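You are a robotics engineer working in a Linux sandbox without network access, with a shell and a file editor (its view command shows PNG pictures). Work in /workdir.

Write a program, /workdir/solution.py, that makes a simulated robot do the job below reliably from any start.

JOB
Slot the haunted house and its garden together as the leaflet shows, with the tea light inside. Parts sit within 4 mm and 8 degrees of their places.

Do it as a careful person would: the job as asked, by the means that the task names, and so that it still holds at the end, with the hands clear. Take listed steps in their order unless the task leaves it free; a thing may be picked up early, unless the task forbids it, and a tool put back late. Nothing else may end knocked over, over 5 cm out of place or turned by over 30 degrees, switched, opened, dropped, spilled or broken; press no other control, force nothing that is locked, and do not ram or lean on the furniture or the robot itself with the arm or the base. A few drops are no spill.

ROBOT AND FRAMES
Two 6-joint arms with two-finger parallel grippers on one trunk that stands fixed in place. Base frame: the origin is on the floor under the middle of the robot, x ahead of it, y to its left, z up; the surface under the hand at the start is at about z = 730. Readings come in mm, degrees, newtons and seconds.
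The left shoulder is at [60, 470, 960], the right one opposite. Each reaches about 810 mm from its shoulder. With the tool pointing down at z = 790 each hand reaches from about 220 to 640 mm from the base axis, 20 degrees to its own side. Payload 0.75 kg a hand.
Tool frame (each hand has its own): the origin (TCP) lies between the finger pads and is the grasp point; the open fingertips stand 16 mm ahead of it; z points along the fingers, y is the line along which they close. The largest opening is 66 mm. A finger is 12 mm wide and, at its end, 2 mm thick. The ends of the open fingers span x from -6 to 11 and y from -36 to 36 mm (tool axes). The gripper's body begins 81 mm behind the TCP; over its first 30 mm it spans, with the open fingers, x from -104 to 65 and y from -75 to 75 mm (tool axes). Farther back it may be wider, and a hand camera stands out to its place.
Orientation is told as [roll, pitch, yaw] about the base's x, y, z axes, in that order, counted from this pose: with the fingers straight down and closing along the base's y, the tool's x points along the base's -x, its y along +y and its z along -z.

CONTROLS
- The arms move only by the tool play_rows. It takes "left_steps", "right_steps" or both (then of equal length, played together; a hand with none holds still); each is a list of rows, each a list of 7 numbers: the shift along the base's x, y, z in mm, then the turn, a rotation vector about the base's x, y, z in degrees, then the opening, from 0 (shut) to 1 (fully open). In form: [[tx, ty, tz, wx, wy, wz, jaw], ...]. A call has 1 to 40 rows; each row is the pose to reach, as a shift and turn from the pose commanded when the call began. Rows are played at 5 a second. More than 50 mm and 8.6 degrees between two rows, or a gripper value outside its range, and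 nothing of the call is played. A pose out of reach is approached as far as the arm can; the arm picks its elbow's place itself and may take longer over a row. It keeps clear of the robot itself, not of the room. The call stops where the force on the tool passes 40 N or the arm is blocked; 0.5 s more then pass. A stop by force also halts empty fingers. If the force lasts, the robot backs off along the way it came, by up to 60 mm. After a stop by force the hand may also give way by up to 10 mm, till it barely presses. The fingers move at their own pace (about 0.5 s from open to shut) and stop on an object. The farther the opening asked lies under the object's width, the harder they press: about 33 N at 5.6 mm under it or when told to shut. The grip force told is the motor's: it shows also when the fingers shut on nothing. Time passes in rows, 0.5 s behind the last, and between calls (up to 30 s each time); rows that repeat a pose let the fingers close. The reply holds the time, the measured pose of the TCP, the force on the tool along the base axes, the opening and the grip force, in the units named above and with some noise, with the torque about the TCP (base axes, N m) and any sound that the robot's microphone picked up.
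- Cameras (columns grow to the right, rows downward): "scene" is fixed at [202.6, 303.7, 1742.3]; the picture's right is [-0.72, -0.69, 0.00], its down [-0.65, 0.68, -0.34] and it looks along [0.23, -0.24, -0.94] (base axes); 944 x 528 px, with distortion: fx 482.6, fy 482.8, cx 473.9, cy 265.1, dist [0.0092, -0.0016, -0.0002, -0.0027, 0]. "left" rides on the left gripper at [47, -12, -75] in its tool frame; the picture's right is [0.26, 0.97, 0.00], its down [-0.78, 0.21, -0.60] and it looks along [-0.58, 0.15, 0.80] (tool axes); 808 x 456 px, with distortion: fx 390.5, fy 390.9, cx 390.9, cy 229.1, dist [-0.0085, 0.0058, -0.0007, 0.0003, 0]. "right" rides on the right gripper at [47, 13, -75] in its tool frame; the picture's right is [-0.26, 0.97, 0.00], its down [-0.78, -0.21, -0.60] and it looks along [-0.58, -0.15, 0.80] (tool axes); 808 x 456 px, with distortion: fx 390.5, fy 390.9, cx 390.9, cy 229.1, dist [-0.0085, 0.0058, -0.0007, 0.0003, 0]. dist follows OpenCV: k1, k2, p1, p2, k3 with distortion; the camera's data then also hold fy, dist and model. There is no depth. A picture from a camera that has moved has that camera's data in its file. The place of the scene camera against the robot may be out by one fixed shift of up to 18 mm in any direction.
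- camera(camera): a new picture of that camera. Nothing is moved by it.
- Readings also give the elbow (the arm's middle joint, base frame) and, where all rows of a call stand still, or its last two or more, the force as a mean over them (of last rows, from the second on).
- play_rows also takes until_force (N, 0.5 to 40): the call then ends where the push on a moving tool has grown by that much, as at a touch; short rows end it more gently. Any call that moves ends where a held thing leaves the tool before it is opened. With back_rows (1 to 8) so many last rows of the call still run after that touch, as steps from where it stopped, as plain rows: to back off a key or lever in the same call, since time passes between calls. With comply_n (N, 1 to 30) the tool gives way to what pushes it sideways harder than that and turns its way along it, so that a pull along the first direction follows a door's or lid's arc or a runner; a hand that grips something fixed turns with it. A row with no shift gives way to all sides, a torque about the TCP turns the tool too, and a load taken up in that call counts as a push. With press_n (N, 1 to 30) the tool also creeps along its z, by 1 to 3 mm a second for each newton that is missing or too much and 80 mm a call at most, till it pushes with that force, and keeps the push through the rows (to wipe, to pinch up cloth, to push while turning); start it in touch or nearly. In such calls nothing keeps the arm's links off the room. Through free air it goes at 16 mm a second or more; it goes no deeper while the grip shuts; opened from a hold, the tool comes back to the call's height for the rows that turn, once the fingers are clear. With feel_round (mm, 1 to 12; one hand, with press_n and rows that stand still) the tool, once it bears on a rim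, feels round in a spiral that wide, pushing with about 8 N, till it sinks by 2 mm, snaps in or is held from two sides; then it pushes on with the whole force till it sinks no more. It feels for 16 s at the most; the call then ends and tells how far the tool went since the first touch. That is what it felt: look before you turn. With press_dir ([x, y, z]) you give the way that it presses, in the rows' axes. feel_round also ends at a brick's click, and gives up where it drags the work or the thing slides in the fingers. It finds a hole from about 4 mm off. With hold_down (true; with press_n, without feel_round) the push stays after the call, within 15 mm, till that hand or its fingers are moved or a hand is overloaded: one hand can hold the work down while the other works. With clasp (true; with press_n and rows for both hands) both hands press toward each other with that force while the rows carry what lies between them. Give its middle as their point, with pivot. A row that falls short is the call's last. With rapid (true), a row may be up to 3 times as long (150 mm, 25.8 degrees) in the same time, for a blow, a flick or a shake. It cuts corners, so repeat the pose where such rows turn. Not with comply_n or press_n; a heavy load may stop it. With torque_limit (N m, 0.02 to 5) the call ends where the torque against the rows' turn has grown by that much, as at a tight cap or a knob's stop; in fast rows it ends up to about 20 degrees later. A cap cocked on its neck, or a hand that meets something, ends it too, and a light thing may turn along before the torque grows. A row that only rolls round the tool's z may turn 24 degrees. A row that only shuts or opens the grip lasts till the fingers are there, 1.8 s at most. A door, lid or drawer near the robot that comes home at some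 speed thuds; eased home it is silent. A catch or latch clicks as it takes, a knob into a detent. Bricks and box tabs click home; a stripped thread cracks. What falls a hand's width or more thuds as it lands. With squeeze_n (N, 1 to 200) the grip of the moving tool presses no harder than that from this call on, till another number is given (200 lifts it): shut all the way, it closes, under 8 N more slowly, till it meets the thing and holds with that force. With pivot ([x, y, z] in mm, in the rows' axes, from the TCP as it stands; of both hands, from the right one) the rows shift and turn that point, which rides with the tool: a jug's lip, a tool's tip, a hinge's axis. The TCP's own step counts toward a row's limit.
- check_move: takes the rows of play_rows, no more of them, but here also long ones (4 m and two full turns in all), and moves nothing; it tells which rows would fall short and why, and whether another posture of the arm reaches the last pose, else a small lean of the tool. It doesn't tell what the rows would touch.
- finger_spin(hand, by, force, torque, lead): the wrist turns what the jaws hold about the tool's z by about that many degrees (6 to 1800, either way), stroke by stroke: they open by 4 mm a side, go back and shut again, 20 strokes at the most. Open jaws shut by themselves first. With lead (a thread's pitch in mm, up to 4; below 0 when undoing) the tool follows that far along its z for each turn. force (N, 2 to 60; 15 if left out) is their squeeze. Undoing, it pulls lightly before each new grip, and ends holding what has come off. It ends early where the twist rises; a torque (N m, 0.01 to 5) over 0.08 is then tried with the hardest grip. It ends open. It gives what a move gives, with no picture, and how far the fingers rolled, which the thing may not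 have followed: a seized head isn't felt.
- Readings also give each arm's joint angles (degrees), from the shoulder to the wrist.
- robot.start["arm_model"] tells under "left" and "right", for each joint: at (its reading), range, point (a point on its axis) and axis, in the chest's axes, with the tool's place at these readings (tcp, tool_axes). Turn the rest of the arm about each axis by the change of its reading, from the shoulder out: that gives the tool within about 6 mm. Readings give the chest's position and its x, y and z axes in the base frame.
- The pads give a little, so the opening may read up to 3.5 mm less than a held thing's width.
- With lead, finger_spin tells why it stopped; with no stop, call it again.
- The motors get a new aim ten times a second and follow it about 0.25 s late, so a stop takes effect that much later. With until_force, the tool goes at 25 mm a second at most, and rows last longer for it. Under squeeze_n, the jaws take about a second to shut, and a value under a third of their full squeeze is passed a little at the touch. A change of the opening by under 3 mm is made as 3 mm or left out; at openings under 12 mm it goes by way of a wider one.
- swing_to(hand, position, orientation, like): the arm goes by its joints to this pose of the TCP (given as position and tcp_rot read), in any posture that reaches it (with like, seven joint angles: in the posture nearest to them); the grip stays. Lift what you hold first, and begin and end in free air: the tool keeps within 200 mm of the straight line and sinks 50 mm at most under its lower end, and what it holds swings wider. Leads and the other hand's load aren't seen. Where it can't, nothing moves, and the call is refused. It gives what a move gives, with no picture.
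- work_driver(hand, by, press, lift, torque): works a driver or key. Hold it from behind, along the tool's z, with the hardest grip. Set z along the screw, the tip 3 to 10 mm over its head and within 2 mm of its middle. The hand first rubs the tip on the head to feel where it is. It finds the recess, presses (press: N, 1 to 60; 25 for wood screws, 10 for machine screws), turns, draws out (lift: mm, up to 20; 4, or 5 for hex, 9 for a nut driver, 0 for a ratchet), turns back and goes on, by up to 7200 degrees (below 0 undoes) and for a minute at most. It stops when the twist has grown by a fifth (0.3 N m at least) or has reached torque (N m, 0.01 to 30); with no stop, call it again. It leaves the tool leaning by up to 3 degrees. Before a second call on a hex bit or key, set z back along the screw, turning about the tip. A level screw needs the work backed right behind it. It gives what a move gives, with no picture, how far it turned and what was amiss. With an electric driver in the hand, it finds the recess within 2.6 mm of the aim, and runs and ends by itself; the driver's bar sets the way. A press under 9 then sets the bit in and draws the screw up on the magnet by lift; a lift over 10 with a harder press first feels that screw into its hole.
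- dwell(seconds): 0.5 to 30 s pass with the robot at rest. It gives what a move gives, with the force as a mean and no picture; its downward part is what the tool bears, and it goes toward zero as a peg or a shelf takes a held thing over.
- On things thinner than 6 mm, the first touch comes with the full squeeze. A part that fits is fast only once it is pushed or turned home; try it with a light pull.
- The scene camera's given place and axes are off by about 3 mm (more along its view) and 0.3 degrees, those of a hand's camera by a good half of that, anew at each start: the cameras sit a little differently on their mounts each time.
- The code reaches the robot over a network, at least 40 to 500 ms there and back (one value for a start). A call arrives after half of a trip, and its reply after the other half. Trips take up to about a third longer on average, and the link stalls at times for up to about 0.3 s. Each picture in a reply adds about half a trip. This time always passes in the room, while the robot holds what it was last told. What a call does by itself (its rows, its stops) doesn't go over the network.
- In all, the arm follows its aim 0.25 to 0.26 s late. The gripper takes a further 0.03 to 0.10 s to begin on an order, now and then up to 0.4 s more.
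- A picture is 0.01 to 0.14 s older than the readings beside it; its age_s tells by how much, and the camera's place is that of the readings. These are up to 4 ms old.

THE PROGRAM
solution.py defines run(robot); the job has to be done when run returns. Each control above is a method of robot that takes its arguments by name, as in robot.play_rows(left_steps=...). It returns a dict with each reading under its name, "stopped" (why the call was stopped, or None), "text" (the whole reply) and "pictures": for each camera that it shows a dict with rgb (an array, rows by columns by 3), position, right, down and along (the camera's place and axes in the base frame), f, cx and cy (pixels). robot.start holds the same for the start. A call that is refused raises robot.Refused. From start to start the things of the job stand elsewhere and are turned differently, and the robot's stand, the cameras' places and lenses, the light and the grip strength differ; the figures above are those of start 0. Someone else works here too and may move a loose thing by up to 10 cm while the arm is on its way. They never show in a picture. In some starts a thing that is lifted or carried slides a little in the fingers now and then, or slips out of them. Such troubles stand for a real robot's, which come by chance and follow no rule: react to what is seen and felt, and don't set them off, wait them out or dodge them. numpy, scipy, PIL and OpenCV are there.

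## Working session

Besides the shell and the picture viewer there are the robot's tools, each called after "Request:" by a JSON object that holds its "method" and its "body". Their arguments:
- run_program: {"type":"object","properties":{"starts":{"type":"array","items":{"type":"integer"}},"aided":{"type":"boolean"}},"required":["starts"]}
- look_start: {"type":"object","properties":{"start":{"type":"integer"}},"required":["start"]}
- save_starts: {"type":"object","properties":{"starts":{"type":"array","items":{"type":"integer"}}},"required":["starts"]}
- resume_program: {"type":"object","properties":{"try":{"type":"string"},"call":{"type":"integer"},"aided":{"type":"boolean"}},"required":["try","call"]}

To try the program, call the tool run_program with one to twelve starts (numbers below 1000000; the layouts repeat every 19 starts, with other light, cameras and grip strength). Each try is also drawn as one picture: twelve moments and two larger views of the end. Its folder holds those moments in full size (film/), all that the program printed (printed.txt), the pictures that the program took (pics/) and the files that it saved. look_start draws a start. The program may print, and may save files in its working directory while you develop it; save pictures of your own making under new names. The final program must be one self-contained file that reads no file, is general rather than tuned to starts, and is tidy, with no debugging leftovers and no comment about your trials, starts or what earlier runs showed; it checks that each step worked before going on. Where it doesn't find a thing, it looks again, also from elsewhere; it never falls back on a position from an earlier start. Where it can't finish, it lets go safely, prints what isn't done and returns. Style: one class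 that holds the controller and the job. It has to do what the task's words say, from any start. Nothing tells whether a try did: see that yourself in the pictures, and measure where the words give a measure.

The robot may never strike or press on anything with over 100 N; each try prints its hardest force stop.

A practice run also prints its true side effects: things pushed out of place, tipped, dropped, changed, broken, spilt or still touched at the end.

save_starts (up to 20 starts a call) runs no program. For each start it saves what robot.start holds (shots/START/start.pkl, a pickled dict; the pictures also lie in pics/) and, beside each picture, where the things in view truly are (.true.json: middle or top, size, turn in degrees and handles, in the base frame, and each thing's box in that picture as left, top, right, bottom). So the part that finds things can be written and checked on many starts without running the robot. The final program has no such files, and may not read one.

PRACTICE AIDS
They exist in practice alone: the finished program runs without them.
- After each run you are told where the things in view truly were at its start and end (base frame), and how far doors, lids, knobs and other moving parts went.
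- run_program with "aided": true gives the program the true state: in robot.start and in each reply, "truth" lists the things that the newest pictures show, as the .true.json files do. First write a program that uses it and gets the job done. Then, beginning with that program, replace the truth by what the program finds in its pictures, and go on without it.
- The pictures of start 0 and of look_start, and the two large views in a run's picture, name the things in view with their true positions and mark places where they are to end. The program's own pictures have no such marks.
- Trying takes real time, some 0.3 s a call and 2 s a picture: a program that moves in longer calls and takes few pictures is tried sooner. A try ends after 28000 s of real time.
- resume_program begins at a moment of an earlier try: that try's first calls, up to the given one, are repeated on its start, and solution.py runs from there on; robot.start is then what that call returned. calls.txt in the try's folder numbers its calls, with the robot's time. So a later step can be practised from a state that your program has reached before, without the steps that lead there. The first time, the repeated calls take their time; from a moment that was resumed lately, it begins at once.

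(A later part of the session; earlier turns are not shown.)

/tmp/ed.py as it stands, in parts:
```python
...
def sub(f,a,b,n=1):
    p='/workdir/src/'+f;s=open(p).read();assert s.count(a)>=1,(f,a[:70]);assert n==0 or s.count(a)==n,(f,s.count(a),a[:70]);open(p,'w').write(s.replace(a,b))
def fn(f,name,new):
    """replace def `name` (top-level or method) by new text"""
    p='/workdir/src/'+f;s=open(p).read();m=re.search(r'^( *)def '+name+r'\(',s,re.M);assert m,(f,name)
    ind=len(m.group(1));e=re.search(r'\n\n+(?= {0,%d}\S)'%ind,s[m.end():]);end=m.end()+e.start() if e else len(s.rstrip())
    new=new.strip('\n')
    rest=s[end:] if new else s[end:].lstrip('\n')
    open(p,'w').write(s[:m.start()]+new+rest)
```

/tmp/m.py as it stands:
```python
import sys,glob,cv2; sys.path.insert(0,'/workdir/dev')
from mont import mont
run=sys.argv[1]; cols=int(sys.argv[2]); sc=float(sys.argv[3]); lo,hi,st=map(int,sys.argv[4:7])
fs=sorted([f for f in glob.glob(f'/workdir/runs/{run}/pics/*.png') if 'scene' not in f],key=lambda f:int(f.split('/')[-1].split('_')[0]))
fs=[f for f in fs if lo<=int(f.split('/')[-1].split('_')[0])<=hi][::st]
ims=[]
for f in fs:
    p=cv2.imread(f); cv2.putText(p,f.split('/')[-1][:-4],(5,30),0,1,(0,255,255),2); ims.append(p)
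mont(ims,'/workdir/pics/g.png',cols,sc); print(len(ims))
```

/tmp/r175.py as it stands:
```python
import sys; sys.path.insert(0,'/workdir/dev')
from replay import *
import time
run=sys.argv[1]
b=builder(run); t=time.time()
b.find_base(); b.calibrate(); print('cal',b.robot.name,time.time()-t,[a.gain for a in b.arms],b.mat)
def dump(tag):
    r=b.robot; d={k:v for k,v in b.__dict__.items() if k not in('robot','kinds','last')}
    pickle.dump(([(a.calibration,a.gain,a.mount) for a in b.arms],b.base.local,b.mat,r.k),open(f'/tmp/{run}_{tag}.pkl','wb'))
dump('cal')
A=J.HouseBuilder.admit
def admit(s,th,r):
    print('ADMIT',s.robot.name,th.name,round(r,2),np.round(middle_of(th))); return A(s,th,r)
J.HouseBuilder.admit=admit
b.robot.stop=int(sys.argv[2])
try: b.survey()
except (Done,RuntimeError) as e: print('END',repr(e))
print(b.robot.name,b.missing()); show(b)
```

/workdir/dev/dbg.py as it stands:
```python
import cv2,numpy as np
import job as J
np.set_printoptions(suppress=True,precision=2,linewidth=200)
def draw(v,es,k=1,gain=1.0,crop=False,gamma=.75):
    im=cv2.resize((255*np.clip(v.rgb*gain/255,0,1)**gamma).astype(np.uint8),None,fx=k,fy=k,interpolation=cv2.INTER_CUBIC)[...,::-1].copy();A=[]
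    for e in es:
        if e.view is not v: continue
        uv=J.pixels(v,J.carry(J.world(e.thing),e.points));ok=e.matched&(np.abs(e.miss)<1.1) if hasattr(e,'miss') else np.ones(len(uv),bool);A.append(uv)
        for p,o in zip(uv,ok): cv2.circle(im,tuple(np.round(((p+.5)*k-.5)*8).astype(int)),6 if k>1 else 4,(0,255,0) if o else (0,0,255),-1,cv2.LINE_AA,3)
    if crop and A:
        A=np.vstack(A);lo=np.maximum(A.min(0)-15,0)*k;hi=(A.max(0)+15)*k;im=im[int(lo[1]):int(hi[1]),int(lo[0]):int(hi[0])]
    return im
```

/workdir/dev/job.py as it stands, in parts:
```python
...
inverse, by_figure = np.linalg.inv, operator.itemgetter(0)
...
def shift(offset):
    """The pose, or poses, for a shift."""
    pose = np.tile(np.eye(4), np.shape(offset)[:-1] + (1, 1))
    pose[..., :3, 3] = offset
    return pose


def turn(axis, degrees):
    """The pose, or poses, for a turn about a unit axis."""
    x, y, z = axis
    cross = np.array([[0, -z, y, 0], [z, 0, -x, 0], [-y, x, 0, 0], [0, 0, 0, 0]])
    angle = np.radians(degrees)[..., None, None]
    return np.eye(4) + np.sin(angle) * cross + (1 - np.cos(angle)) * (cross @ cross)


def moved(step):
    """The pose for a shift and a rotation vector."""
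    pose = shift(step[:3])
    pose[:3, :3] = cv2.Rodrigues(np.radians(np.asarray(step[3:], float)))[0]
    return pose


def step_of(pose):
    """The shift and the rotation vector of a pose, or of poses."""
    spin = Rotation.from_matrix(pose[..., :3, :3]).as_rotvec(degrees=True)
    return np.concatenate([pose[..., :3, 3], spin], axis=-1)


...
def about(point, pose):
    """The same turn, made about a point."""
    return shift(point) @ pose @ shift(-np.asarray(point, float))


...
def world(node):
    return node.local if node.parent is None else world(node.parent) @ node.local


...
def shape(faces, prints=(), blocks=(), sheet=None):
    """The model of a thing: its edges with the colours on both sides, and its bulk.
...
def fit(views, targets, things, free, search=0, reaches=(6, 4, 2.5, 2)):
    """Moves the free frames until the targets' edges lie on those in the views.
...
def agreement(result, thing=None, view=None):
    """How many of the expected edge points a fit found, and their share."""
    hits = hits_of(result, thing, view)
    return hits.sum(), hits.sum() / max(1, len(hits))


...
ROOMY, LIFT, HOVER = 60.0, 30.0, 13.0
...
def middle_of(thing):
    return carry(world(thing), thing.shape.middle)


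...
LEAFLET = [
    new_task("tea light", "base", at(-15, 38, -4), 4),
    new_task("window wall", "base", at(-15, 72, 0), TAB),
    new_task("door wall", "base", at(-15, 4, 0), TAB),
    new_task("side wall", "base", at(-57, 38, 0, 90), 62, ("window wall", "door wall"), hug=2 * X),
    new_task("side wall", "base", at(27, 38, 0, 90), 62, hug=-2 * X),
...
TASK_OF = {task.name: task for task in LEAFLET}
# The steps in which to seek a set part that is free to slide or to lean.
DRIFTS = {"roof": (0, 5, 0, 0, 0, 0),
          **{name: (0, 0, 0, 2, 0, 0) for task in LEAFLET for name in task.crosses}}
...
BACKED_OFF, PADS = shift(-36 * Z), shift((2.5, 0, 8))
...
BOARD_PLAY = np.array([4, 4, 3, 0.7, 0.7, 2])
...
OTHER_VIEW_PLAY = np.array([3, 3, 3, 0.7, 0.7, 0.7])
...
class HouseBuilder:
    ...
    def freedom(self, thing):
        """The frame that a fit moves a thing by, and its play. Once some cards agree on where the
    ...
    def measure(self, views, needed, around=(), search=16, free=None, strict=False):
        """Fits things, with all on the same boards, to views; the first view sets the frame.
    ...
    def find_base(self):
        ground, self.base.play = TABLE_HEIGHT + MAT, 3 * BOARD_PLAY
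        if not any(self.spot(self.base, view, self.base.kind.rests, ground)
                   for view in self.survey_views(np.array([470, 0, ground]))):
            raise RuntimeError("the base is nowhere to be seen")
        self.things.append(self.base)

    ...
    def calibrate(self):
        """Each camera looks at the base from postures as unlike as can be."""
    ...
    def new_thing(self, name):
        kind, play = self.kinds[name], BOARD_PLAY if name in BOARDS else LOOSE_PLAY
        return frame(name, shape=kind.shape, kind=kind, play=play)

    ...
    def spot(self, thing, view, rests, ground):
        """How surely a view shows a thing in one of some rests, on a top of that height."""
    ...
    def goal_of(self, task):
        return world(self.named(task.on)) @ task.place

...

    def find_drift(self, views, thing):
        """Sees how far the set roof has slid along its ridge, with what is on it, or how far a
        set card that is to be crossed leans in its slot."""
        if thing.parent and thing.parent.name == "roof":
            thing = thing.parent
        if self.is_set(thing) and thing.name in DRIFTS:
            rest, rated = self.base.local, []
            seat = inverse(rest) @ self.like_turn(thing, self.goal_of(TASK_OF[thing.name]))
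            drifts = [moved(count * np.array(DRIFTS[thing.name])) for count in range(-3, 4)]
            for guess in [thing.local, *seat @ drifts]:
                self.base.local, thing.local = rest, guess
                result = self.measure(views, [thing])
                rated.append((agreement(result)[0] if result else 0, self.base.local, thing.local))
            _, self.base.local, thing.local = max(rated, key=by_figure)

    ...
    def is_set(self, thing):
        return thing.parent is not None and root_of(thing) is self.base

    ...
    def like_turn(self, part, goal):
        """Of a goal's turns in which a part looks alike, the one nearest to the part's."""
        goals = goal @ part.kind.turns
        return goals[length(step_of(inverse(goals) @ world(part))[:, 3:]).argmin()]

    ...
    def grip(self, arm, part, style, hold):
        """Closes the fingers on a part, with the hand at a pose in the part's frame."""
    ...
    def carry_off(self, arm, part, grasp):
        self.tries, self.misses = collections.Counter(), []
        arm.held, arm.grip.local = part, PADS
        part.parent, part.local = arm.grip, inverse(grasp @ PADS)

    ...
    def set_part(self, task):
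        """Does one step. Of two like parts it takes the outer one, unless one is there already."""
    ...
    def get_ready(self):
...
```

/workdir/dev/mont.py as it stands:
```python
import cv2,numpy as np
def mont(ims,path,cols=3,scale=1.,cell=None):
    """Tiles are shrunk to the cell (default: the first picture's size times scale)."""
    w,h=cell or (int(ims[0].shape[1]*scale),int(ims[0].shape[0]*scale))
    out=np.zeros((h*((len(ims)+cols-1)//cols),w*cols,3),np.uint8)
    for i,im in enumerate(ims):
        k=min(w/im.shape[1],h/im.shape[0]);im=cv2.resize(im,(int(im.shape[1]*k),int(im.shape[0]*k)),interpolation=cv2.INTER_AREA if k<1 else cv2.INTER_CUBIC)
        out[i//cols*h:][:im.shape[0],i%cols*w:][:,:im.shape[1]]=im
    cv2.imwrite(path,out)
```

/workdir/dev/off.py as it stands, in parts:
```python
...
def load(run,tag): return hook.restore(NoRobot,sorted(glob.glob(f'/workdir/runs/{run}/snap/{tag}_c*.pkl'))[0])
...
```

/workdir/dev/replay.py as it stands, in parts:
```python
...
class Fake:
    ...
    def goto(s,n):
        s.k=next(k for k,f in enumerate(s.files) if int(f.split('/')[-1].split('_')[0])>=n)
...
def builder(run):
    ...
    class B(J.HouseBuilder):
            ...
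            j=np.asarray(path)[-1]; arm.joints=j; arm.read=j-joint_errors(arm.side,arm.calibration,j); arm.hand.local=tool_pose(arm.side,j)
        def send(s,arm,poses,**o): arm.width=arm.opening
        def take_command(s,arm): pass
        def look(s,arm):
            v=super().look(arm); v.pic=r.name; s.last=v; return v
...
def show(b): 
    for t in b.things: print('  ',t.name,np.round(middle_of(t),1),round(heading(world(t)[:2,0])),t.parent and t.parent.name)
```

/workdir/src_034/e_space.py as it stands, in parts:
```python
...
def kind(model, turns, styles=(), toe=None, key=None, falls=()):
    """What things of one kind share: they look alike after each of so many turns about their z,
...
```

View /workdir/runs/037_start176/film.png

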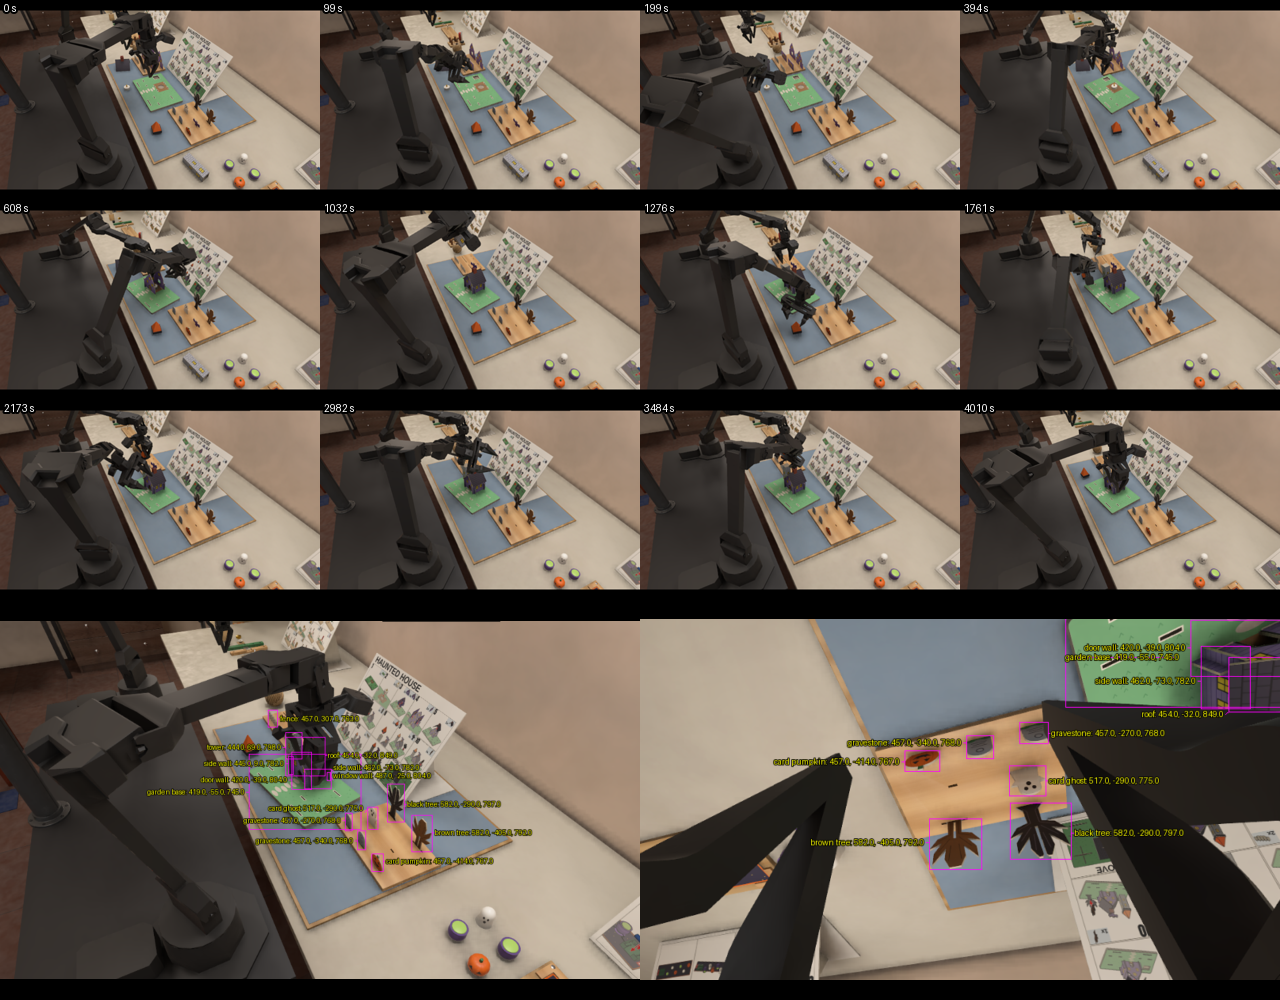

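```bash
cd /workdir; cat /tmp/175.log | tail -32; python3 /tmp/m.py 037_start176 5 0.42 397 490 1
```

```text
     0 c0  > find_base
     0 c0   R base [1] 0.96 [430.6 -19.3 763.8  -4.2  -1.9 -89.8]
     0 c0  > calibrate
     0 c0   R base [2] 0.96 [435.5 -17.4 764.5  -4.5  -2.2 -88.9]
     0 c0   M1 ok [2] 1106/0.96 | base 1106/0.96 [-0.  0.  0. -0. -0. -0.]
     0 c0   R base [3] 0.96 [446.    2.7 750.5   0.1  -0.  -88.2]
     0 c0   M2 ok [3] 1290/0.96 | base 1290/0.96 [0. 0. 0. 0. 0. 0.]
     0 c0   R base [4] 0.97 [452.8   5.6 751.9   0.    0.  -87.1]
     0 c0   M3 ok [4] 1197/0.97 | base 1197/0.97 [-0. -0.  0.  0.  0.  0.]
     0 c0   > park right
     0 c0   R base [5] 0.96 [451.3   5.5 751.4   0.   -0.1 -87. ]
     0 c0   M4 ok [5] 1029/0.96 | base 1029/0.96 [ 0.  0. -0.  0. -0. -0.]
30
```

View /workdir/pics/g.png

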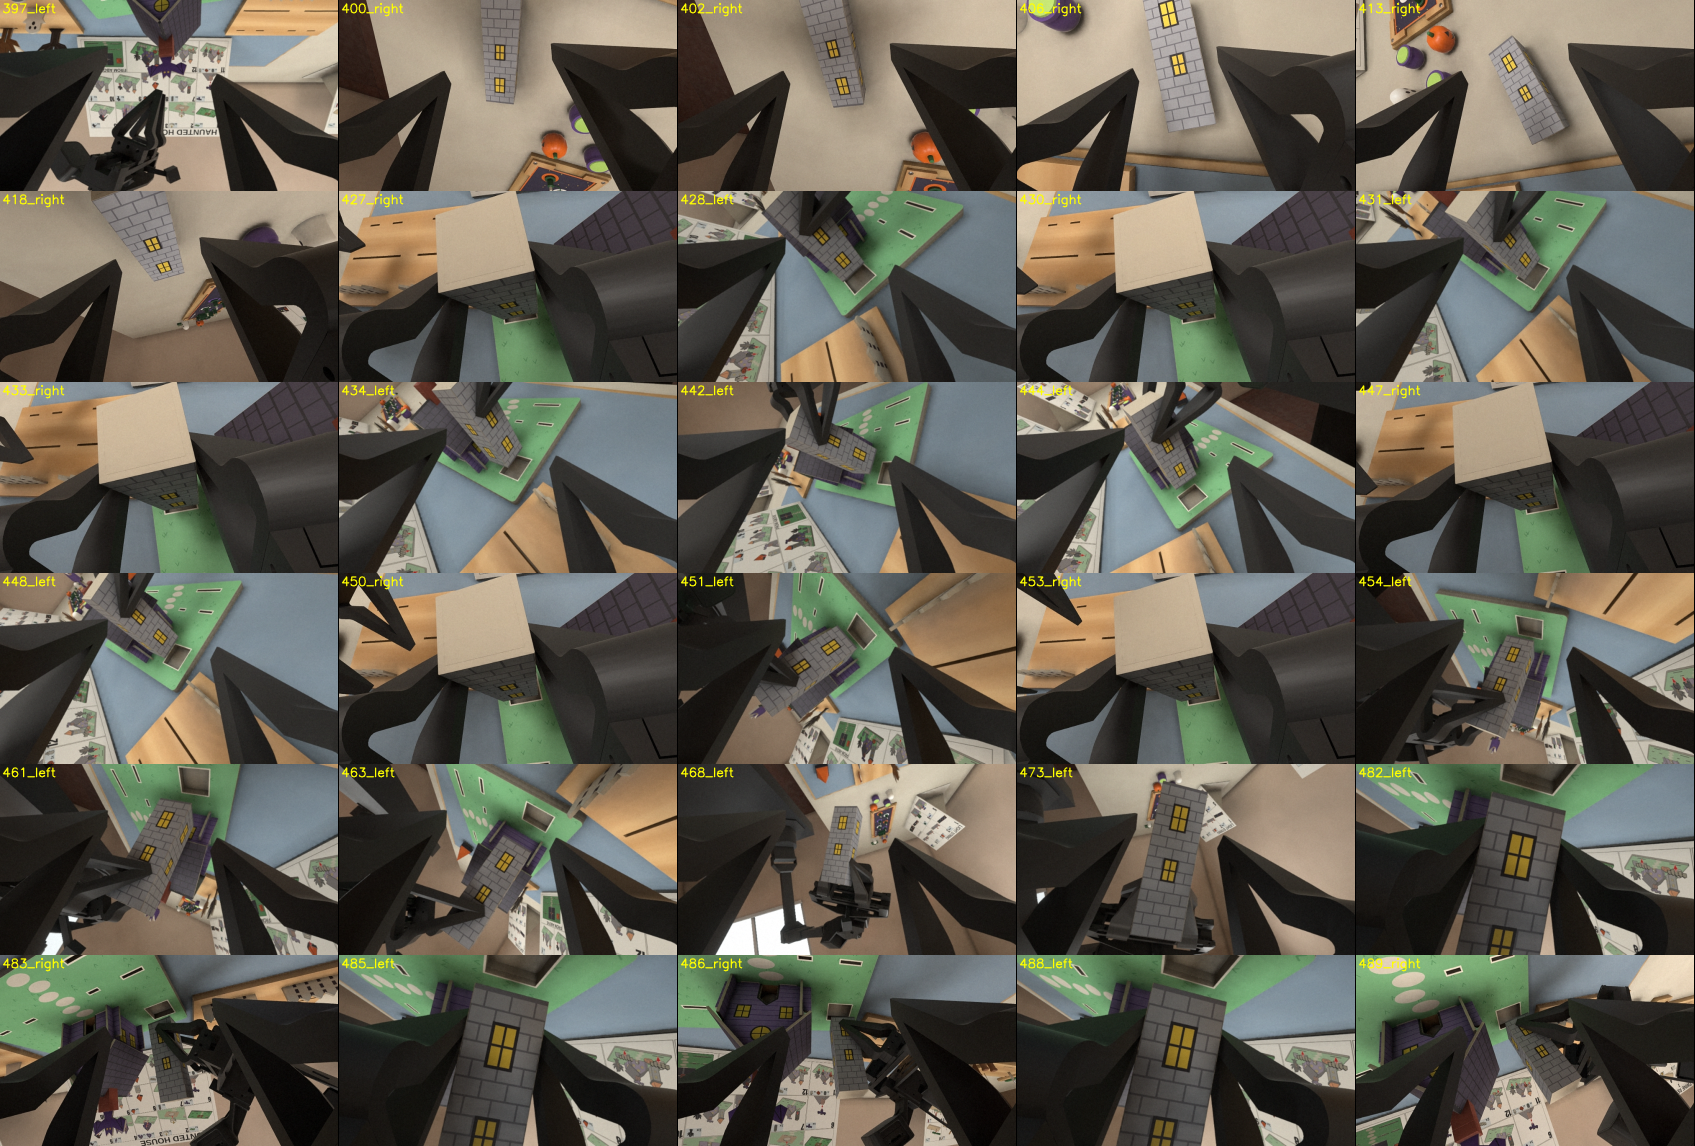

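```bash
cd /workdir; grep -n "^def tower" -A22 src/c_shapes.py; sed -n 229,243p src/e_space.py; cat /tmp/175.log | tail -32; (timeout 280 python3 /tmp/r175.py 037_start176 118 > /tmp/176.log 2>&1 &) ; python3 /tmp/m.py 037_start172 5 0.42 100 190 1
```

```text
254:def tower():
255-    faces = prism(rectangle(0, 0, 18, 18), 0, 114, WHITE, ASH)
256-    faces[1] = faces[1][0], ANY
257-    windows = [(carry(turn(Z, yaw) @ turn(X, 90), level(pane, 18)), YELLOW, ANY)
258-               for pane in (rectangle(0, 47.2, 4, 6.9), rectangle(0, 87.7, 4.9, 9))
259-               for yaw in range(0, 360, 90)]
260-    socket = level(rectangle(0, 0, 15, 15), 114), ANY, WHITE
261-    return shape(faces, windows + [socket], [corners_of(faces)])
262-
263-
264-def cap():
265-    """z up from its seat on the tower."""
266-    plate = prism(rectangle(0, 0, 21.6, 21.6), 0, 13, SLATE, SLATE)
267-    spire = [(np.array([a, b, (0, 0, 64)]), ORANGE)
268-             for a, b in sides_of(level(rectangle(0, 0, 19.8, 19.8), 13))]
269-    plug = prism(rectangle(0, 0, 14.5, 14.5), -9, 0, ANY, ANY)
270-    return shape(plate + spire + plug, blocks=[corners_of(piece) for piece in (plate, spire, plug)])
271-
272-
273-def leaflet():
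274-    """It leans back along x from its lower edge."""
275-    page = carry(turn(Y, 30), [(0, 210, 0), (0, -210, 0), (0, -210, 297), (0, 210, 297)])
276-    return shape([(page, WHITE)], blocks=[np.vstack([page, page * (1, 1, 0)])])
                         key_colour(ORANGE, 25, 12, 0.4), [52 * Y, 113 * Y]),
        "base": new_kind(garden(), 1, [new_style(15.5, rims, slack=30)],
                         key=key_colour(GREEN, 0, 70, 0.25)),
        "rack": new_kind(slab(82.5, 120.5, WOOD, GRAIN), 2, key=key_colour(WOOD, 0, 60, 0.4)),
        "leaflet": new_kind(leaflet(), 1)}
    found["tower"].rests.append(resting(tower(), 90 * Y, key_colour(YELLOW, 66, 36, 0.015)))
    return found


def middle_of(thing):
    return carry(world(thing), thing.shape.middle)


def is_card(thing):
    return thing.shape.sheet is not None
     0 c0   M13 ok [14] 903/0.96 | base 903/0.96 [-0.  0.  0. -0. -0.  0.]
     0 c0   R base [15] 0.96 [441.4  -5.9 750.6   0.1  -0.1 -88.4]
     0 c0   M14 ok [15] 996/0.96 | base 996/0.96 [ 0.  0. -0.  0. -0.  0.]
     0 c0   > park right
cal 053_right 8.2015962600708 [array([1.03, 1.03, 1.01]), array([1.01, 1.05, 1.02])] 738.7333765442053
     0 c0  > survey
     0 c0   R leaflet [16] 0.73 [621.9  -6.6 736.9  -0.2  -0.2   1.4]
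ADMIT 057_left leaflet 0.73 [696.  -4. 866.]
     0 c0   R rack [16] 0.79 [ 481.3 -268.9  747.5    0.    -0.4   91.8]
ADMIT 057_left rack 0.79 [ 481. -269.  742.]
     0 c0   > read_rack rack
     0 c0    > park left
     0 c0    R rack [17, 18] 0.62 [ 555.6 -262.9  748.4   -0.3   -0.3   91.6]
     0 c0   R rack [16] 0.79 [ 481.3 -268.9  747.5    0.    -0.4   91.8]
ADMIT 064_right rack 0.79 [ 481. -269.  742.]
     0 c0   > read_rack rack
     0 c0    R rack [19, 20] 0.68 [ 555.5 -262.9  749.2   -0.2   -0.1   91.6]
     0 c0   R rack [17] 0.90 [ 519.3 -301.6  751.2    0.6   -0.2    1.5]
ADMIT 069_right rack 0.9 [ 519. -302.  745.]
     0 c0   > read_rack rack
     0 c0    R rack [21, 22] 0.87 [ 518.6 -302.   751.3    0.4    0.     1.7]
     0 c0    R bat [21, 22] 0.98 [ 517.6 -336.8  750.5    0.4    0.1   91.6]
     0 c0    R black tree [21, 22] 0.95 [ 580.  -234.5  751.5   -0.1   -0.5   91.9]
     0 c0    R brown tree [21, 22] 0.89 [ 583.9 -349.6  740.6    0.6    0.2   91. ]
     0 c0    R gravestone [21, 22] 0.88 [ 456.4 -288.2  750.5   -0.7   -0.6   91.7]
     0 c0    R pumpkin [21, 22] 0.70 [ 457.9 -363.6  750.1    0.4    0.4   91.7]
     0 c0    R ghost [21, 22] 0.92 [ 514.  -236.2  751.     0.7    0.1   91.5]
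     0 c0    R gravestone [21, 22] 0.87 [ 453.9 -218.2  751.1   -0.2   -0.1   91.6]
     0 c0   R cap [17] 0.99 [ 304.2 -269.4  749.8   -0.4    0.   -28. ]
ADMIT 074_right cap 0.99 [ 304. -269.  777.]
     0 c0   R tower [17] 0.94 [ 324.5 -375.8  738.3    0.2   -0.2  -42.5]
     0 c0   R tower [17] 0.39 [ 314.6 -542.   757.7 -106.5   43.7  109.7]
25
```

View /workdir/pics/g.png

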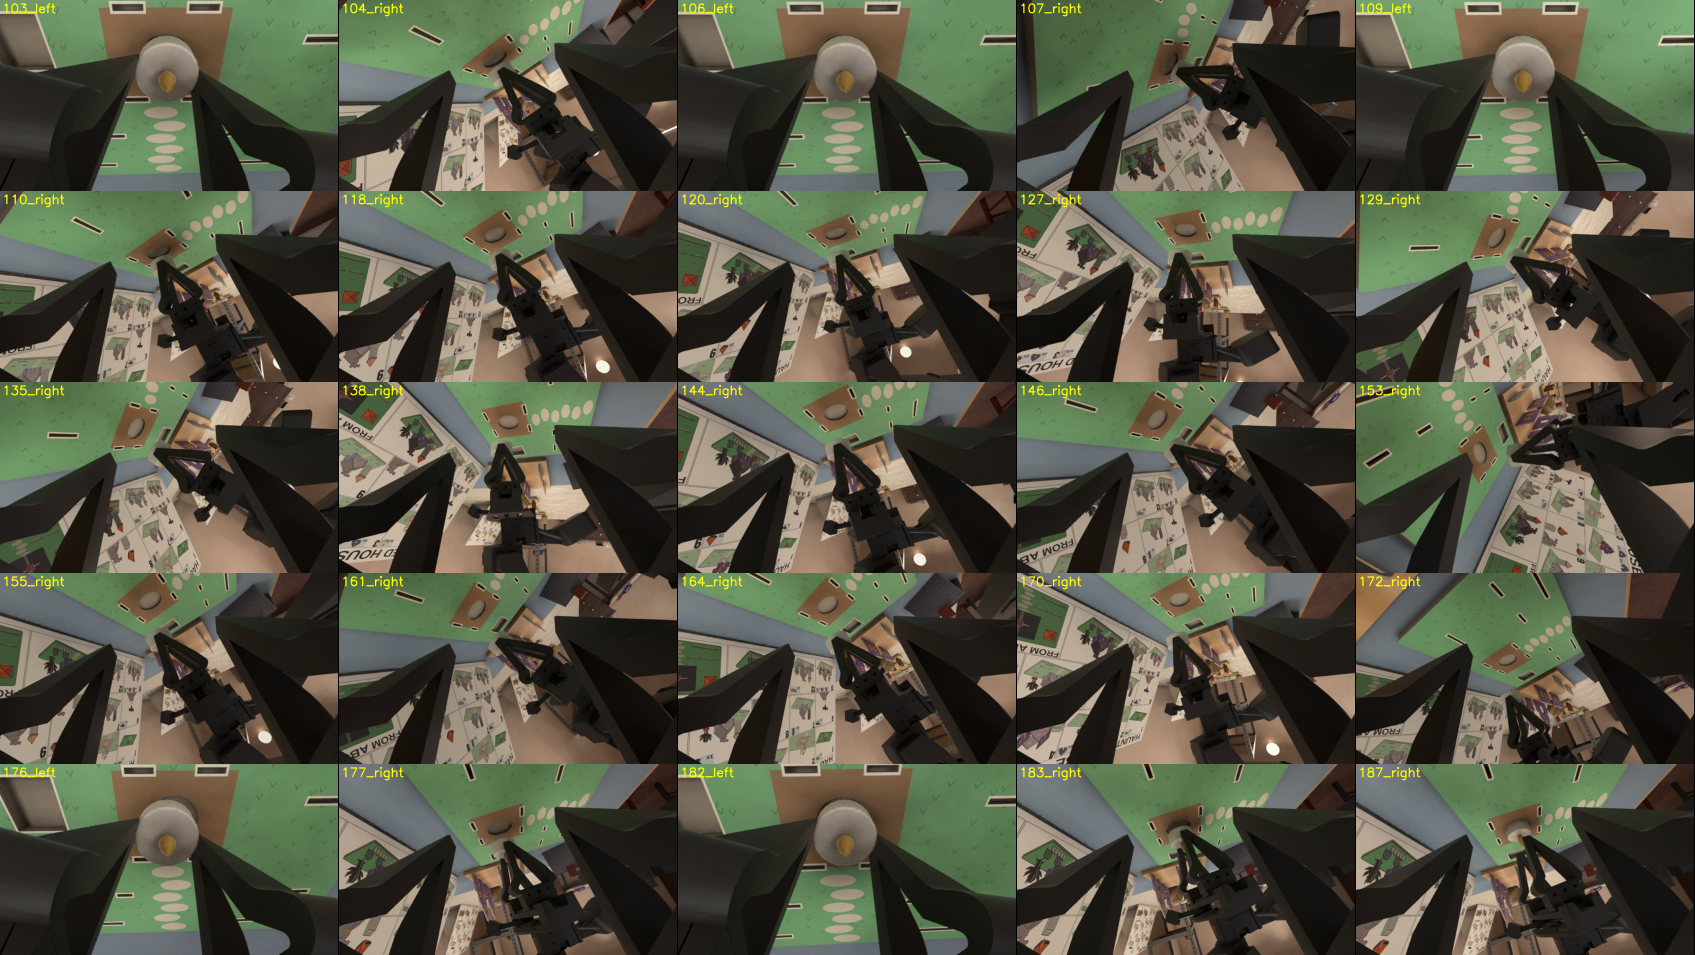

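```bash
cd /workdir; sleep 15; tail -32 /tmp/175.log; grep -E "ADMIT|tower|cal " /tmp/176.log
```

```text
     0 c0   R rack [30] 0.71 [414.1 295.2 748.3   0.1  -0.3   1.7]
ADMIT 096_left rack 0.71 [414. 295. 742.]
     0 c0   > read_rack rack
     0 c0    R rack [31, 32] 0.60 [499.7 297.8 750.4   0.4   0.2   1.9]
     0 c0    R window wall [31, 32] 0.98 [561.6 361.1 749.3  -0.1  -0.1  91.6]
     0 c0    R door wall [31, 32] 0.97 [566.  234.  749.4  -0.6  -0.5  91.9]
     0 c0    R side wall [31, 32] 0.99 [496.7 359.2 739.8  -0.5  -0.5  91.7]
     0 c0    R fence [31, 32] 0.80 [435.8 357.6 750.4  -0.2   0.7  91.5]
     0 c0    R side wall [31, 32] 0.98 [500.5 232.2 739.7  -0.5  -0.5  91.5]
     0 c0    R fence [31, 32] 0.79 [439.1 230.5 750.6   1.3   0.2  92.1]
100_left []
   base [441.1  -4.8 744.7] -88 None
   leaflet [695.6  -4.3 865.8] 1 None
   rack [ 518.6 -301.9  745.3] 2 None
   bat [ 517.7 -336.9  762. ] 92 rack
   black tree [ 579.7 -234.8  798. ] 92 rack
   ghost [ 514.2 -236.3  775.5] 92 rack
   brown tree [ 584.3 -349.8  791.6] 91 rack
   gravestone [ 456.2 -288.2  767.5] 92 rack
   pumpkin [ 458.  -363.5  766.1] 92 rack
   gravestone [ 453.8 -218.2  768.1] 92 rack
   cap [ 304.3 -269.2  776.7] -28 None
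   tower [ 324.3 -375.9  795.3] -42 None
   tea light [298.  -88.5 754.5] 0 None
   roof [322.4 293.6 779.5] 42 None
   rack [499.7 297.8 744.4] 2 None
   side wall [496.4 359.2 771.3] 92 rack
   window wall [561.5 361.1 802.3] 92 rack
   door wall [565.4 234.  802.4] 92 rack
   fence [435.9 357.7 762.4] 91 rack
   side wall [500.1 232.2 771.2] 92 rack
   fence [439.3 230.4 762.6] 92 rack
cal 055_right 12.724916219711304 [array([1.04, 1.1 , 1.09]), array([1.09, 1.09, 1.07])] 737.9596897227815
ADMIT 059_right leaflet 0.72 [702. -47. 871.]
ADMIT 059_right rack 0.76 [519. 253. 744.]
```

```bash
cd /workdir; grep -E "ADMIT|tower|END" /tmp/176.log; tail -24 /tmp/176.log | grep -E "tower|cap"; cat > /tmp/t176.py <<'E'
import sys; sys.path.insert(0,'/workdir/dev')
from replay import *
run='037_start176'; b=builder(run)
cal,base,mat,k=pickle.load(open(f'/tmp/{run}_cal.pkl','rb'))
for a,(c,g,m) in zip(b.arms,cal): a.calibration,a.gain,a.mount=c,g,m
b.base.local=base;b.mat=mat;b.things=[]
t=b.new_thing('tower'); b.things.append(t)
FLIP=about(t.shape.middle,turn(X,180))
ims=[]
for n in map(int,sys.argv[1:]):
    b.robot.goto(n); side=b.robot.files[b.robot.k].split('_')[-1][:-4]; arm=b.arms[side=='right']
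    v=b.look(arm); b.things=[]
    r=b.spot(t,v,t.kind.rests[1:],mat-3); b.things=[t]
    if not r: print(n,'none'); continue
    p=t.local
    for pose in (p,p@FLIP):
        t.local=pose; res=fit([v],[t],[t],[(t,t.play)],24)
        print(n,round(r,2),np.round(middle_of(t),1),np.round(t.local[:3,2],2),agreement(res))
        ims.append(draw(v,res.edges,1))
mont(ims,'/workdir/pics/g.png',4,0.5)
E
python3 /tmp/t176.py 400 402 406 413 418 2>&1 | grep -v " c0 "
```

```text
ADMIT 059_right leaflet 0.72 [702. -47. 871.]
ADMIT 059_right rack 0.76 [519. 253. 744.]
ADMIT 072_right rack 0.92 [ 526. -349.  742.]
400 0.9 [ 404.4 -569.4  745.3] [ 0.24 -0.97 -0.01] (np.int64(133), np.float64(0.9172413793103448))
400 0.9 [ 409.  -579.7  749.1] [-0.25  0.97 -0.03] (np.int64(78), np.float64(0.30952380952380953))
402 0.82 [ 404.  -569.4  745.2] [ 0.24 -0.97 -0.  ] (np.int64(159), np.float64(0.8195876288659794))
402 0.82 [ 403.2 -582.6  746.8] [-0.25  0.97  0.01] (np.int64(46), np.float64(0.21100917431192662))
406 none
413 0.63 [ 405.2 -567.5  746. ] [ 0.25 -0.97 -0.01] (np.int64(174), np.float64(0.8130841121495327))
413 0.63 [ 409.1 -574.2  755.5] [-0.24  0.97  0.02] (np.int64(55), np.float64(0.20833333333333334))
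418 none
```

View /workdir/pics/g.png

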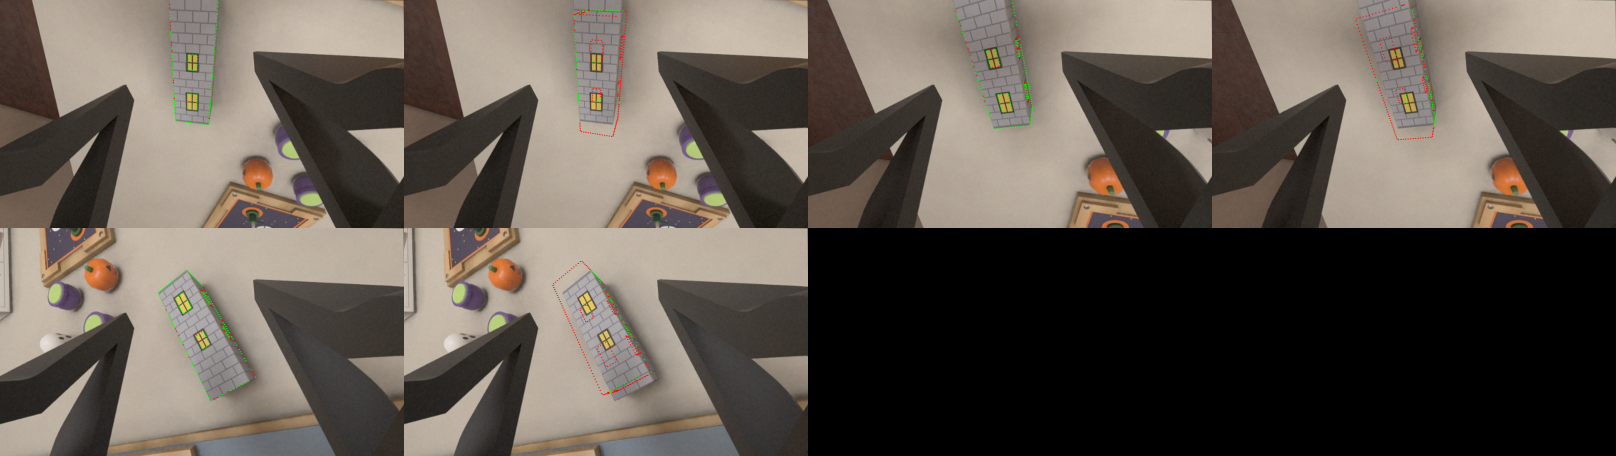

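```bash
cd /workdir; grep -E "ADMIT|tower|END" /tmp/176.log | tail; tail -5 /tmp/176.log
```

```text
ADMIT 059_right leaflet 0.72 [702. -47. 871.]
ADMIT 059_right rack 0.76 [519. 253. 744.]
ADMIT 072_right rack 0.92 [ 526. -349.  742.]
ADMIT 079_right cap 0.92 [ 332. -324.  778.]
ADMIT 079_right tea light 0.67 [301.  50. 752.]
     0 c0    > aim_at left tea light
     0 c0    M15 ok [23] 46/1.00 | tea light 46/1.00 [ 0.9 -3.6  1.6  0.3  0.   0.6]
     0 c0   R roof [24] 0.91 [349.4 295.  736.8   0.1   0.1  72. ]
SKIP 089_right.png
     0 c0   R roof [26] 0.93 [348.5 295.  737.6   0.7  -0.1  73. ]
```

```bash
cd /workdir; pkill -f r175.py; cat > /tmp/e5.py <<'E'
import sys; sys.path.insert(0,'/workdir/dev')
from ed import *
fn('h_job.py','find_drift','''
    def other_poses(self, thing):
        """What else a thing's pose may be: a loose tower looks much the same end for end, the set
        roof may have slid along its ridge, and a set card that is to be crossed may lean."""
        if thing.name == "tower" and not thing.parent:
            return [thing.local @ END_FOR_END]
        if not (self.is_set(thing) and thing.name in DRIFTS):
            return []
        seat = inverse(self.base.local) @ self.like_turn(thing, self.goal_of(TASK_OF[thing.name]))
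        return [seat @ moved(count * np.array(DRIFTS[thing.name])) for count in range(-3, 4)]

    def settle_pose(self, views, thing):
        """Of the poses that a thing, or the roof under it, may have, takes the best fitting."""
        if thing.parent and thing.parent.name == "roof":
            thing = thing.parent
        rest, guesses, rated = self.base.local, self.other_poses(thing), []
        if guesses:
            for guess in [thing.local, *guesses]:
                self.base.local, thing.local = rest, guess
                result = self.measure(views, [thing])
                rated.append((agreement(result)[0] if result else 0, self.base.local, thing.local))
            _, self.base.local, thing.local = max(rated, key=by_figure)
''')
sub('h_job.py','find_drift','settle_pose',0)
sub('e_space.py','''# The steps in which to seek a set part''','''END_FOR_END = about(67.5 * Z, turn(X, 180))
# The steps in which to seek a set part''',1)
E
python3 /tmp/e5.py; python3 dev/build.py; grep -n "find_drift" dev/*.py | grep -v job.py; cat > /tmp/t176.py <<'E'
import sys; sys.path.insert(0,'/workdir/dev')
from replay import *
run='037_start176'; b=builder(run)
cal,base,mat,k=pickle.load(open(f'/tmp/{run}_cal.pkl','rb'))
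for a,(c,g,m) in zip(b.arms,cal): a.calibration,a.gain,a.mount=c,g,m
b.base.local=base;b.mat=mat;b.things=[]
t=b.new_thing('tower'); true=None
for n in map(int,sys.argv[1:]):
    b.robot.goto(n); side=b.robot.files[b.robot.k].split('_')[-1][:-4]; arm=b.arms[side=='right']
    v=b.look(arm); b.things=[]
    if true is None: b.spot(t,v,t.kind.rests[1:],mat-3); true=t.local
    b.things=[t]
    for pose in (true,true@END_FOR_END, shift((4,-5,6))@true@END_FOR_END):
        t.local=pose; r=b.measure([v],[t]); a=r and agreement(r); t.local=pose
        b.settle_pose([v],t)
        print(n,a,'->',np.round(middle_of(t),1),np.round(t.local[:3,2],2))
E
python3 /tmp/t176.py 400 402 406 413 418 2>&1 | grep -v " c0 "
cat > /tmp/t172.py <<'E'
import sys; sys.path.insert(0,'/workdir/dev')
from replay import *
run='037_start172'; b=builder(run)
if not os.path.exists(f'/tmp/{run}_cal.pkl'):
    b.find_base(); b.calibrate(); pickle.dump(([(a.calibration,a.gain,a.mount) for a in b.arms],b.base.local,b.mat,0),open(f'/tmp/{run}_cal.pkl','wb'))
cal,base,mat,k=pickle.load(open(f'/tmp/{run}_cal.pkl','rb'))
for a,(c,g,m) in zip(b.arms,cal): a.calibration,a.gain,a.mount=c,g,m
print([c[1] for c in cal])
b.base.local=base;b.mat=mat;b.base.play=BOARD_PLAY;b.things=[b.base]
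t=b.new_thing('tea light'); b.things.append(t); L,R=b.arms; L.width=34; L.opening=0
ims=[]
for n in (103,106,109,176):
    b.robot.goto(n); L.held=None; v0=b.look(L)
    if n==103:
        hover=shift((4+HOVER)*Z)@b.goal_of(LEAFLET[0]); b.carry_off(L,t,inverse(hover)@world(L.hand)); start=t.local
    L.held=t; t.local=start; L.grip.local=PADS
    b.robot.goto(n); vs=[b.look(L),b.look(R)]
    targets=[b.base,t]
    res=fit(vs,targets,b.things,[b.freedom(x) for x in targets]+[(vs[1],OTHER_VIEW_PLAY)],16)
    print(n,[agreement(res,t,v) for v in vs],[agreement(res,b.base,v) for v in vs],np.round(step_of(inverse(PADS)@L.grip.local),1))
    ims+=[draw(v,res.edges,1) for v in vs]
mont(ims,'/workdir/pics/g.png',4,0.55)
E
python3 /tmp/t172.py 2>&1 | grep -v " c0 "; grep -n "^def tea_light" -A12 src/c_shapes.py
```

```text
400 (np.int64(131), np.float64(0.9097222222222222)) -> [ 404.4 -569.5  745.3] [ 0.24 -0.97 -0.01]
400 None -> [ 404.4 -569.5  745.3] [ 0.24 -0.97 -0.01]
400 (np.int64(111), np.float64(0.4805194805194805)) -> [ 404.4 -569.2  745.7] [ 0.24 -0.97 -0.01]
402 (np.int64(162), np.float64(0.8350515463917526)) -> [ 404.  -569.4  745.1] [ 0.24 -0.97  0.  ]
402 (np.int64(95), np.float64(0.45893719806763283)) -> [ 404.  -569.4  745.1] [ 0.24 -0.97  0.  ]
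402 (np.int64(113), np.float64(0.5255813953488372)) -> [ 404.  -569.3  745.3] [ 0.24 -0.97 -0.  ]
406 (np.int64(124), np.float64(0.9393939393939394)) -> [ 404.8 -567.8  745.9] [ 0.24 -0.97 -0.  ]
406 (np.int64(72), np.float64(0.6428571428571429)) -> [ 404.8 -567.8  745.9] [ 0.24 -0.97 -0.  ]
406 (np.int64(75), np.float64(0.635593220338983)) -> [ 404.5 -575.3  749.7] [ 0.25 -0.97 -0.01]
413 (np.int64(176), np.float64(0.822429906542056)) -> [ 405.2 -567.6  745.8] [ 0.25 -0.97 -0.  ]
413 (np.int64(123), np.float64(0.4880952380952381)) -> [ 405.2 -567.6  745.8] [ 0.25 -0.97 -0.  ]
413 (np.int64(123), np.float64(0.4659090909090909)) -> [ 405.3 -567.6  745.8] [ 0.25 -0.97 -0.01]
418 (np.int64(137), np.float64(0.9319727891156463)) -> [ 405.1 -568.6  745.6] [ 0.24 -0.97  0.  ]
418 (np.int64(90), np.float64(0.45918367346938777)) -> [ 405.1 -568.6  745.6] [ 0.24 -0.97  0.  ]
418 (np.int64(92), np.float64(0.45098039215686275)) -> [ 406.1 -574.8  744.7] [ 0.23 -0.97 -0.04]
[array([0.96, 0.98, 0.94]), array([0.97, 0.97, 0.91])]
103 [(np.int64(28), np.float64(0.7777777777777778)), (np.int64(20), np.float64(0.9090909090909091))] [(np.int64(444), np.float64(0.9426751592356688)), (np.int64(756), np.float64(0.9438202247191011))] [ 2.2 -1.1 -1.9 -0.1  1.3  0. ]
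106 [(np.int64(27), np.float64(0.75)), (np.int64(12), np.float64(0.6))] [(np.int64(444), np.float64(0.9426751592356688)), (np.int64(570), np.float64(0.9421487603305785))] [ 2.2 -1.1 -1.8 -0.1  1.2 -0. ]
109 [(np.int64(27), np.float64(0.75)), (np.int64(14), np.float64(0.7))] [(np.int64(449), np.float64(0.9432773109243697)), (np.int64(774), np.float64(0.9567367119901112))] [ 2.2 -1.1 -1.8 -0.1  1.3  0. ]
176 [(np.int64(25), np.float64(0.6944444444444444)), (np.int64(18), np.float64(1.0))] [(np.int64(469), np.float64(0.955193482688391)), (np.int64(751), np.float64(0.9494310998735778))] [ 2.2 -1.  -1.9  0.   1.4  0. ]
236:def tea_light():
237-    body = prism(oval(0, 0, 18, 18, 24), 0, 16.5, WHITE, ANY)
238-    flame = prism(oval(0, 0, 3.5, 3.5, 6), 16.5, 35, ANY, ANY)
239-    return shape(body + flame, blocks=[corners_of(body), corners_of(flame)])
240-
241-
242-def roof():
243-    """x across the ridge, z up from the eaves."""
244-    section = [(51.9, 0), (54.1, 2.3), (0, 64.3), (0, 59.5)]
245-    panel = [(carry(turn(X, 90), corners), colour)
246-             for corners, colour in prism(section, -47.8, 47.8, BOARD, SLATE)]
247-    del panel[4]
248-    other = [(carry(turn(Z, 180), corners), colour) for corners, colour in panel]
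```

```bash
cd /workdir; sed -i 's/def send(s,arm,poses,\*\*o): arm.width=arm.opening/def send(s,arm,poses,**o): arm.width=arm.opening or arm.style.width-1/' dev/replay.py; cat > /tmp/r172.py <<'E'
import sys; sys.path.insert(0,'/workdir/dev')
from replay import *
os.makedirs('/tmp/w/ov',exist_ok=True); os.makedirs('/tmp/w/snap',exist_ok=True); os.chdir('/tmp/w')
b=builder('037_start172'); b.robot.stop=121
try:
    b.get_ready(); print('READY',b.robot.name); show(b)
    b.set_part(LEAFLET[0])
except Done: pass
E
timeout 250 python3 /tmp/r172.py > /tmp/172.log 2>&1; grep -n "SKIP\|tea light" /tmp/172.log | tail -50 | cut -c1-220
```

```text
57:     0 c0    R tea light [16] 1.00 [280.7 -15.5 737.3  -0.   -0.   -0. ]
81:   tea light [280.7 -15.5 754.8] 0 None
85:     0 c0  TASK 0 tea light cpu 45
86:     0 c0  > set_part tea light
87:     0 c0   OFF tea light [-187.11  -70.89   -9.78   -0.01   -0.02    0.54]
88:     0 c0   > keep_track tea light
89:     0 c0    > inspect tea light
90:     0 c0     > aim_at right tea light
92:     0 c0     M15 ok [28] 48/1.00 | tea light 48/1.00 [ 0.2 -0.4  0.6  0.1 -0.1  1. ]
93:     0 c0   OFF tea light [-186.88  -71.3    -9.18    0.09   -0.15    1.52]
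94:     0 c0   > advance tea light tea light
95:     0 c0    PLAN tea light left straight 6.5  tcp [ 3.  0. 25.] dir [-0.09  0.   -1.  ]
96:     0 c0    > grip left tea light 
98:     0 c0     M16 ok [29] 48/1.00 | tea light 48/1.00 [ 0.3  2.8  0.   0.1 -0.3  1.8]
99:     0 c0    OFF tea light [-114.48  162.58   -9.15   -0.37   -0.31    3.36]
101:     0 c0    > seat left tea light
102:     0 c0     OFF tea light [-114.48  162.58   20.85   -0.37   -0.31    3.36]
103:     0 c0     > aim_at right tea light
104:     0 c0     M17 BAD [30, 31] 1227/0.91 | tea light 8/0.19 6/0.32 [-0.  0.  0. -0.  0. -0.] | base 451/0.94 762/0.94 [ 0.  0.  0.  0.  0. -0.]
105:     0 c0     > aim_at right tea light
106:     0 c0     M18 BAD [32, 33] 1038/0.90 | tea light 10/0.24 3/0.16 [ 0.  0.  0. -0.  0.  0.] | base 457/0.93 568/0.94 [ 0.  0.  0.  0.  0. -0.]
107:     0 c0     > aim_at right tea light
108:     0 c0     M19 BAD [34, 35] 1246/0.91 | tea light 9/0.21 2/0.10 [ 0.  0.  0. -0. -0. -0.] | base 465/0.93 770/0.96 [ 0.  0.  0.  0.  0. -0.]
109:     0 c0     > aim_at right tea light
110:     0 c0     ! seat the tea light isn't seen over the base
111:At the tea light: the tea light isn't seen over the base.
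112:     0 c0   > recover tea light
115:     0 c0     > aim_at right tea light
116:     0 c0     M20 BAD [36] 4/0.17 | tea light 4/0.17 [ 0.  0.  0.  0. -0. -0.]
117:     0 c0     > aim_at right tea light
118:     0 c0     M21 BAD [37] 9/0.35 | tea light 9/0.35 [ 0.  0.  0.  0. -0. -0.]
119:     0 c0     M22 BAD [37] 6/0.33 | tea light 6/0.33 [ 0.  0. -0.  0. -0.  0.]
120:     0 c0     M23 BAD [37] 17/0.68 | tea light 17/0.68 [ 0. -0.  0. -0.  0.  0.]
121:     0 c0     M24 BAD [37] 6/0.30 | tea light 6/0.30 [ 0.  0.  0. -0.  0.  0.]
122:     0 c0     M25 BAD [37] 16/0.64 | tea light 16/0.64 [-0.  0.  0. -0. -0.  0.]
123:     0 c0     M26 BAD [37] 6/0.55 | tea light 6/0.55 [-0.  0.  0. -0.  0. -0.]
124:     0 c0     M27 BAD [37] 6/0.40 | tea light 6/0.40 [-0. -0. -0.  0. -0.  0.]
125:     0 c0     M28 BAD [37] 5/0.50 | tea light 5/0.50 [ 0. -0.  0.  0. -0. -0.]
126:     0 c0     M29 BAD [37] 1/0.25 | tea light 1/0.25 [-0.  0. -0. -0. -0. -0.]
127:     0 c0     M30 BAD [37] 3/0.43 | tea light 3/0.43 [ 0.  0.  0.  0. -0.  0.]
128:     0 c0     M31 BAD [37] 0/0.00 | tea light 0/0.00 [ 0.  0. -0. -0.  0.  0.]
129:     0 c0     M32 BAD [37] 0/0.00 | tea light 0/0.00 [ 0.  0.  0. -0.  0. -0.]
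130:     0 c0     M33 BAD [37] 0/0.00 | tea light 0/0.00 [ 0.  0.  0.  0. -0.  0.]
131:     0 c0     ! find_in_hand the tea light isn't seen in the left hand
132:At the tea light: the tea light isn't seen in the left hand.
133:     0 c0   > recover tea light
136:     0 c0     > aim_at right tea light
```

```bash
cd /workdir; python3 - <<'E'
import sys;sys.path.insert(0,'/workdir/dev')
import cv2;from mont import mont
ims=[]
for n in (15,16,17,20):
    im=cv2.imread('/tmp/w/ov/%03d.jpg'%n)
    for k in range(0,im.shape[1],808):
        p=im[:,k:k+808].copy();cv2.putText(p,str(n),(5,30),0,1,(0,255,255),2);ims.append(p)
mont(ims,'/workdir/pics/g.png',3,0.75)
E
```

```text
(no output)
```

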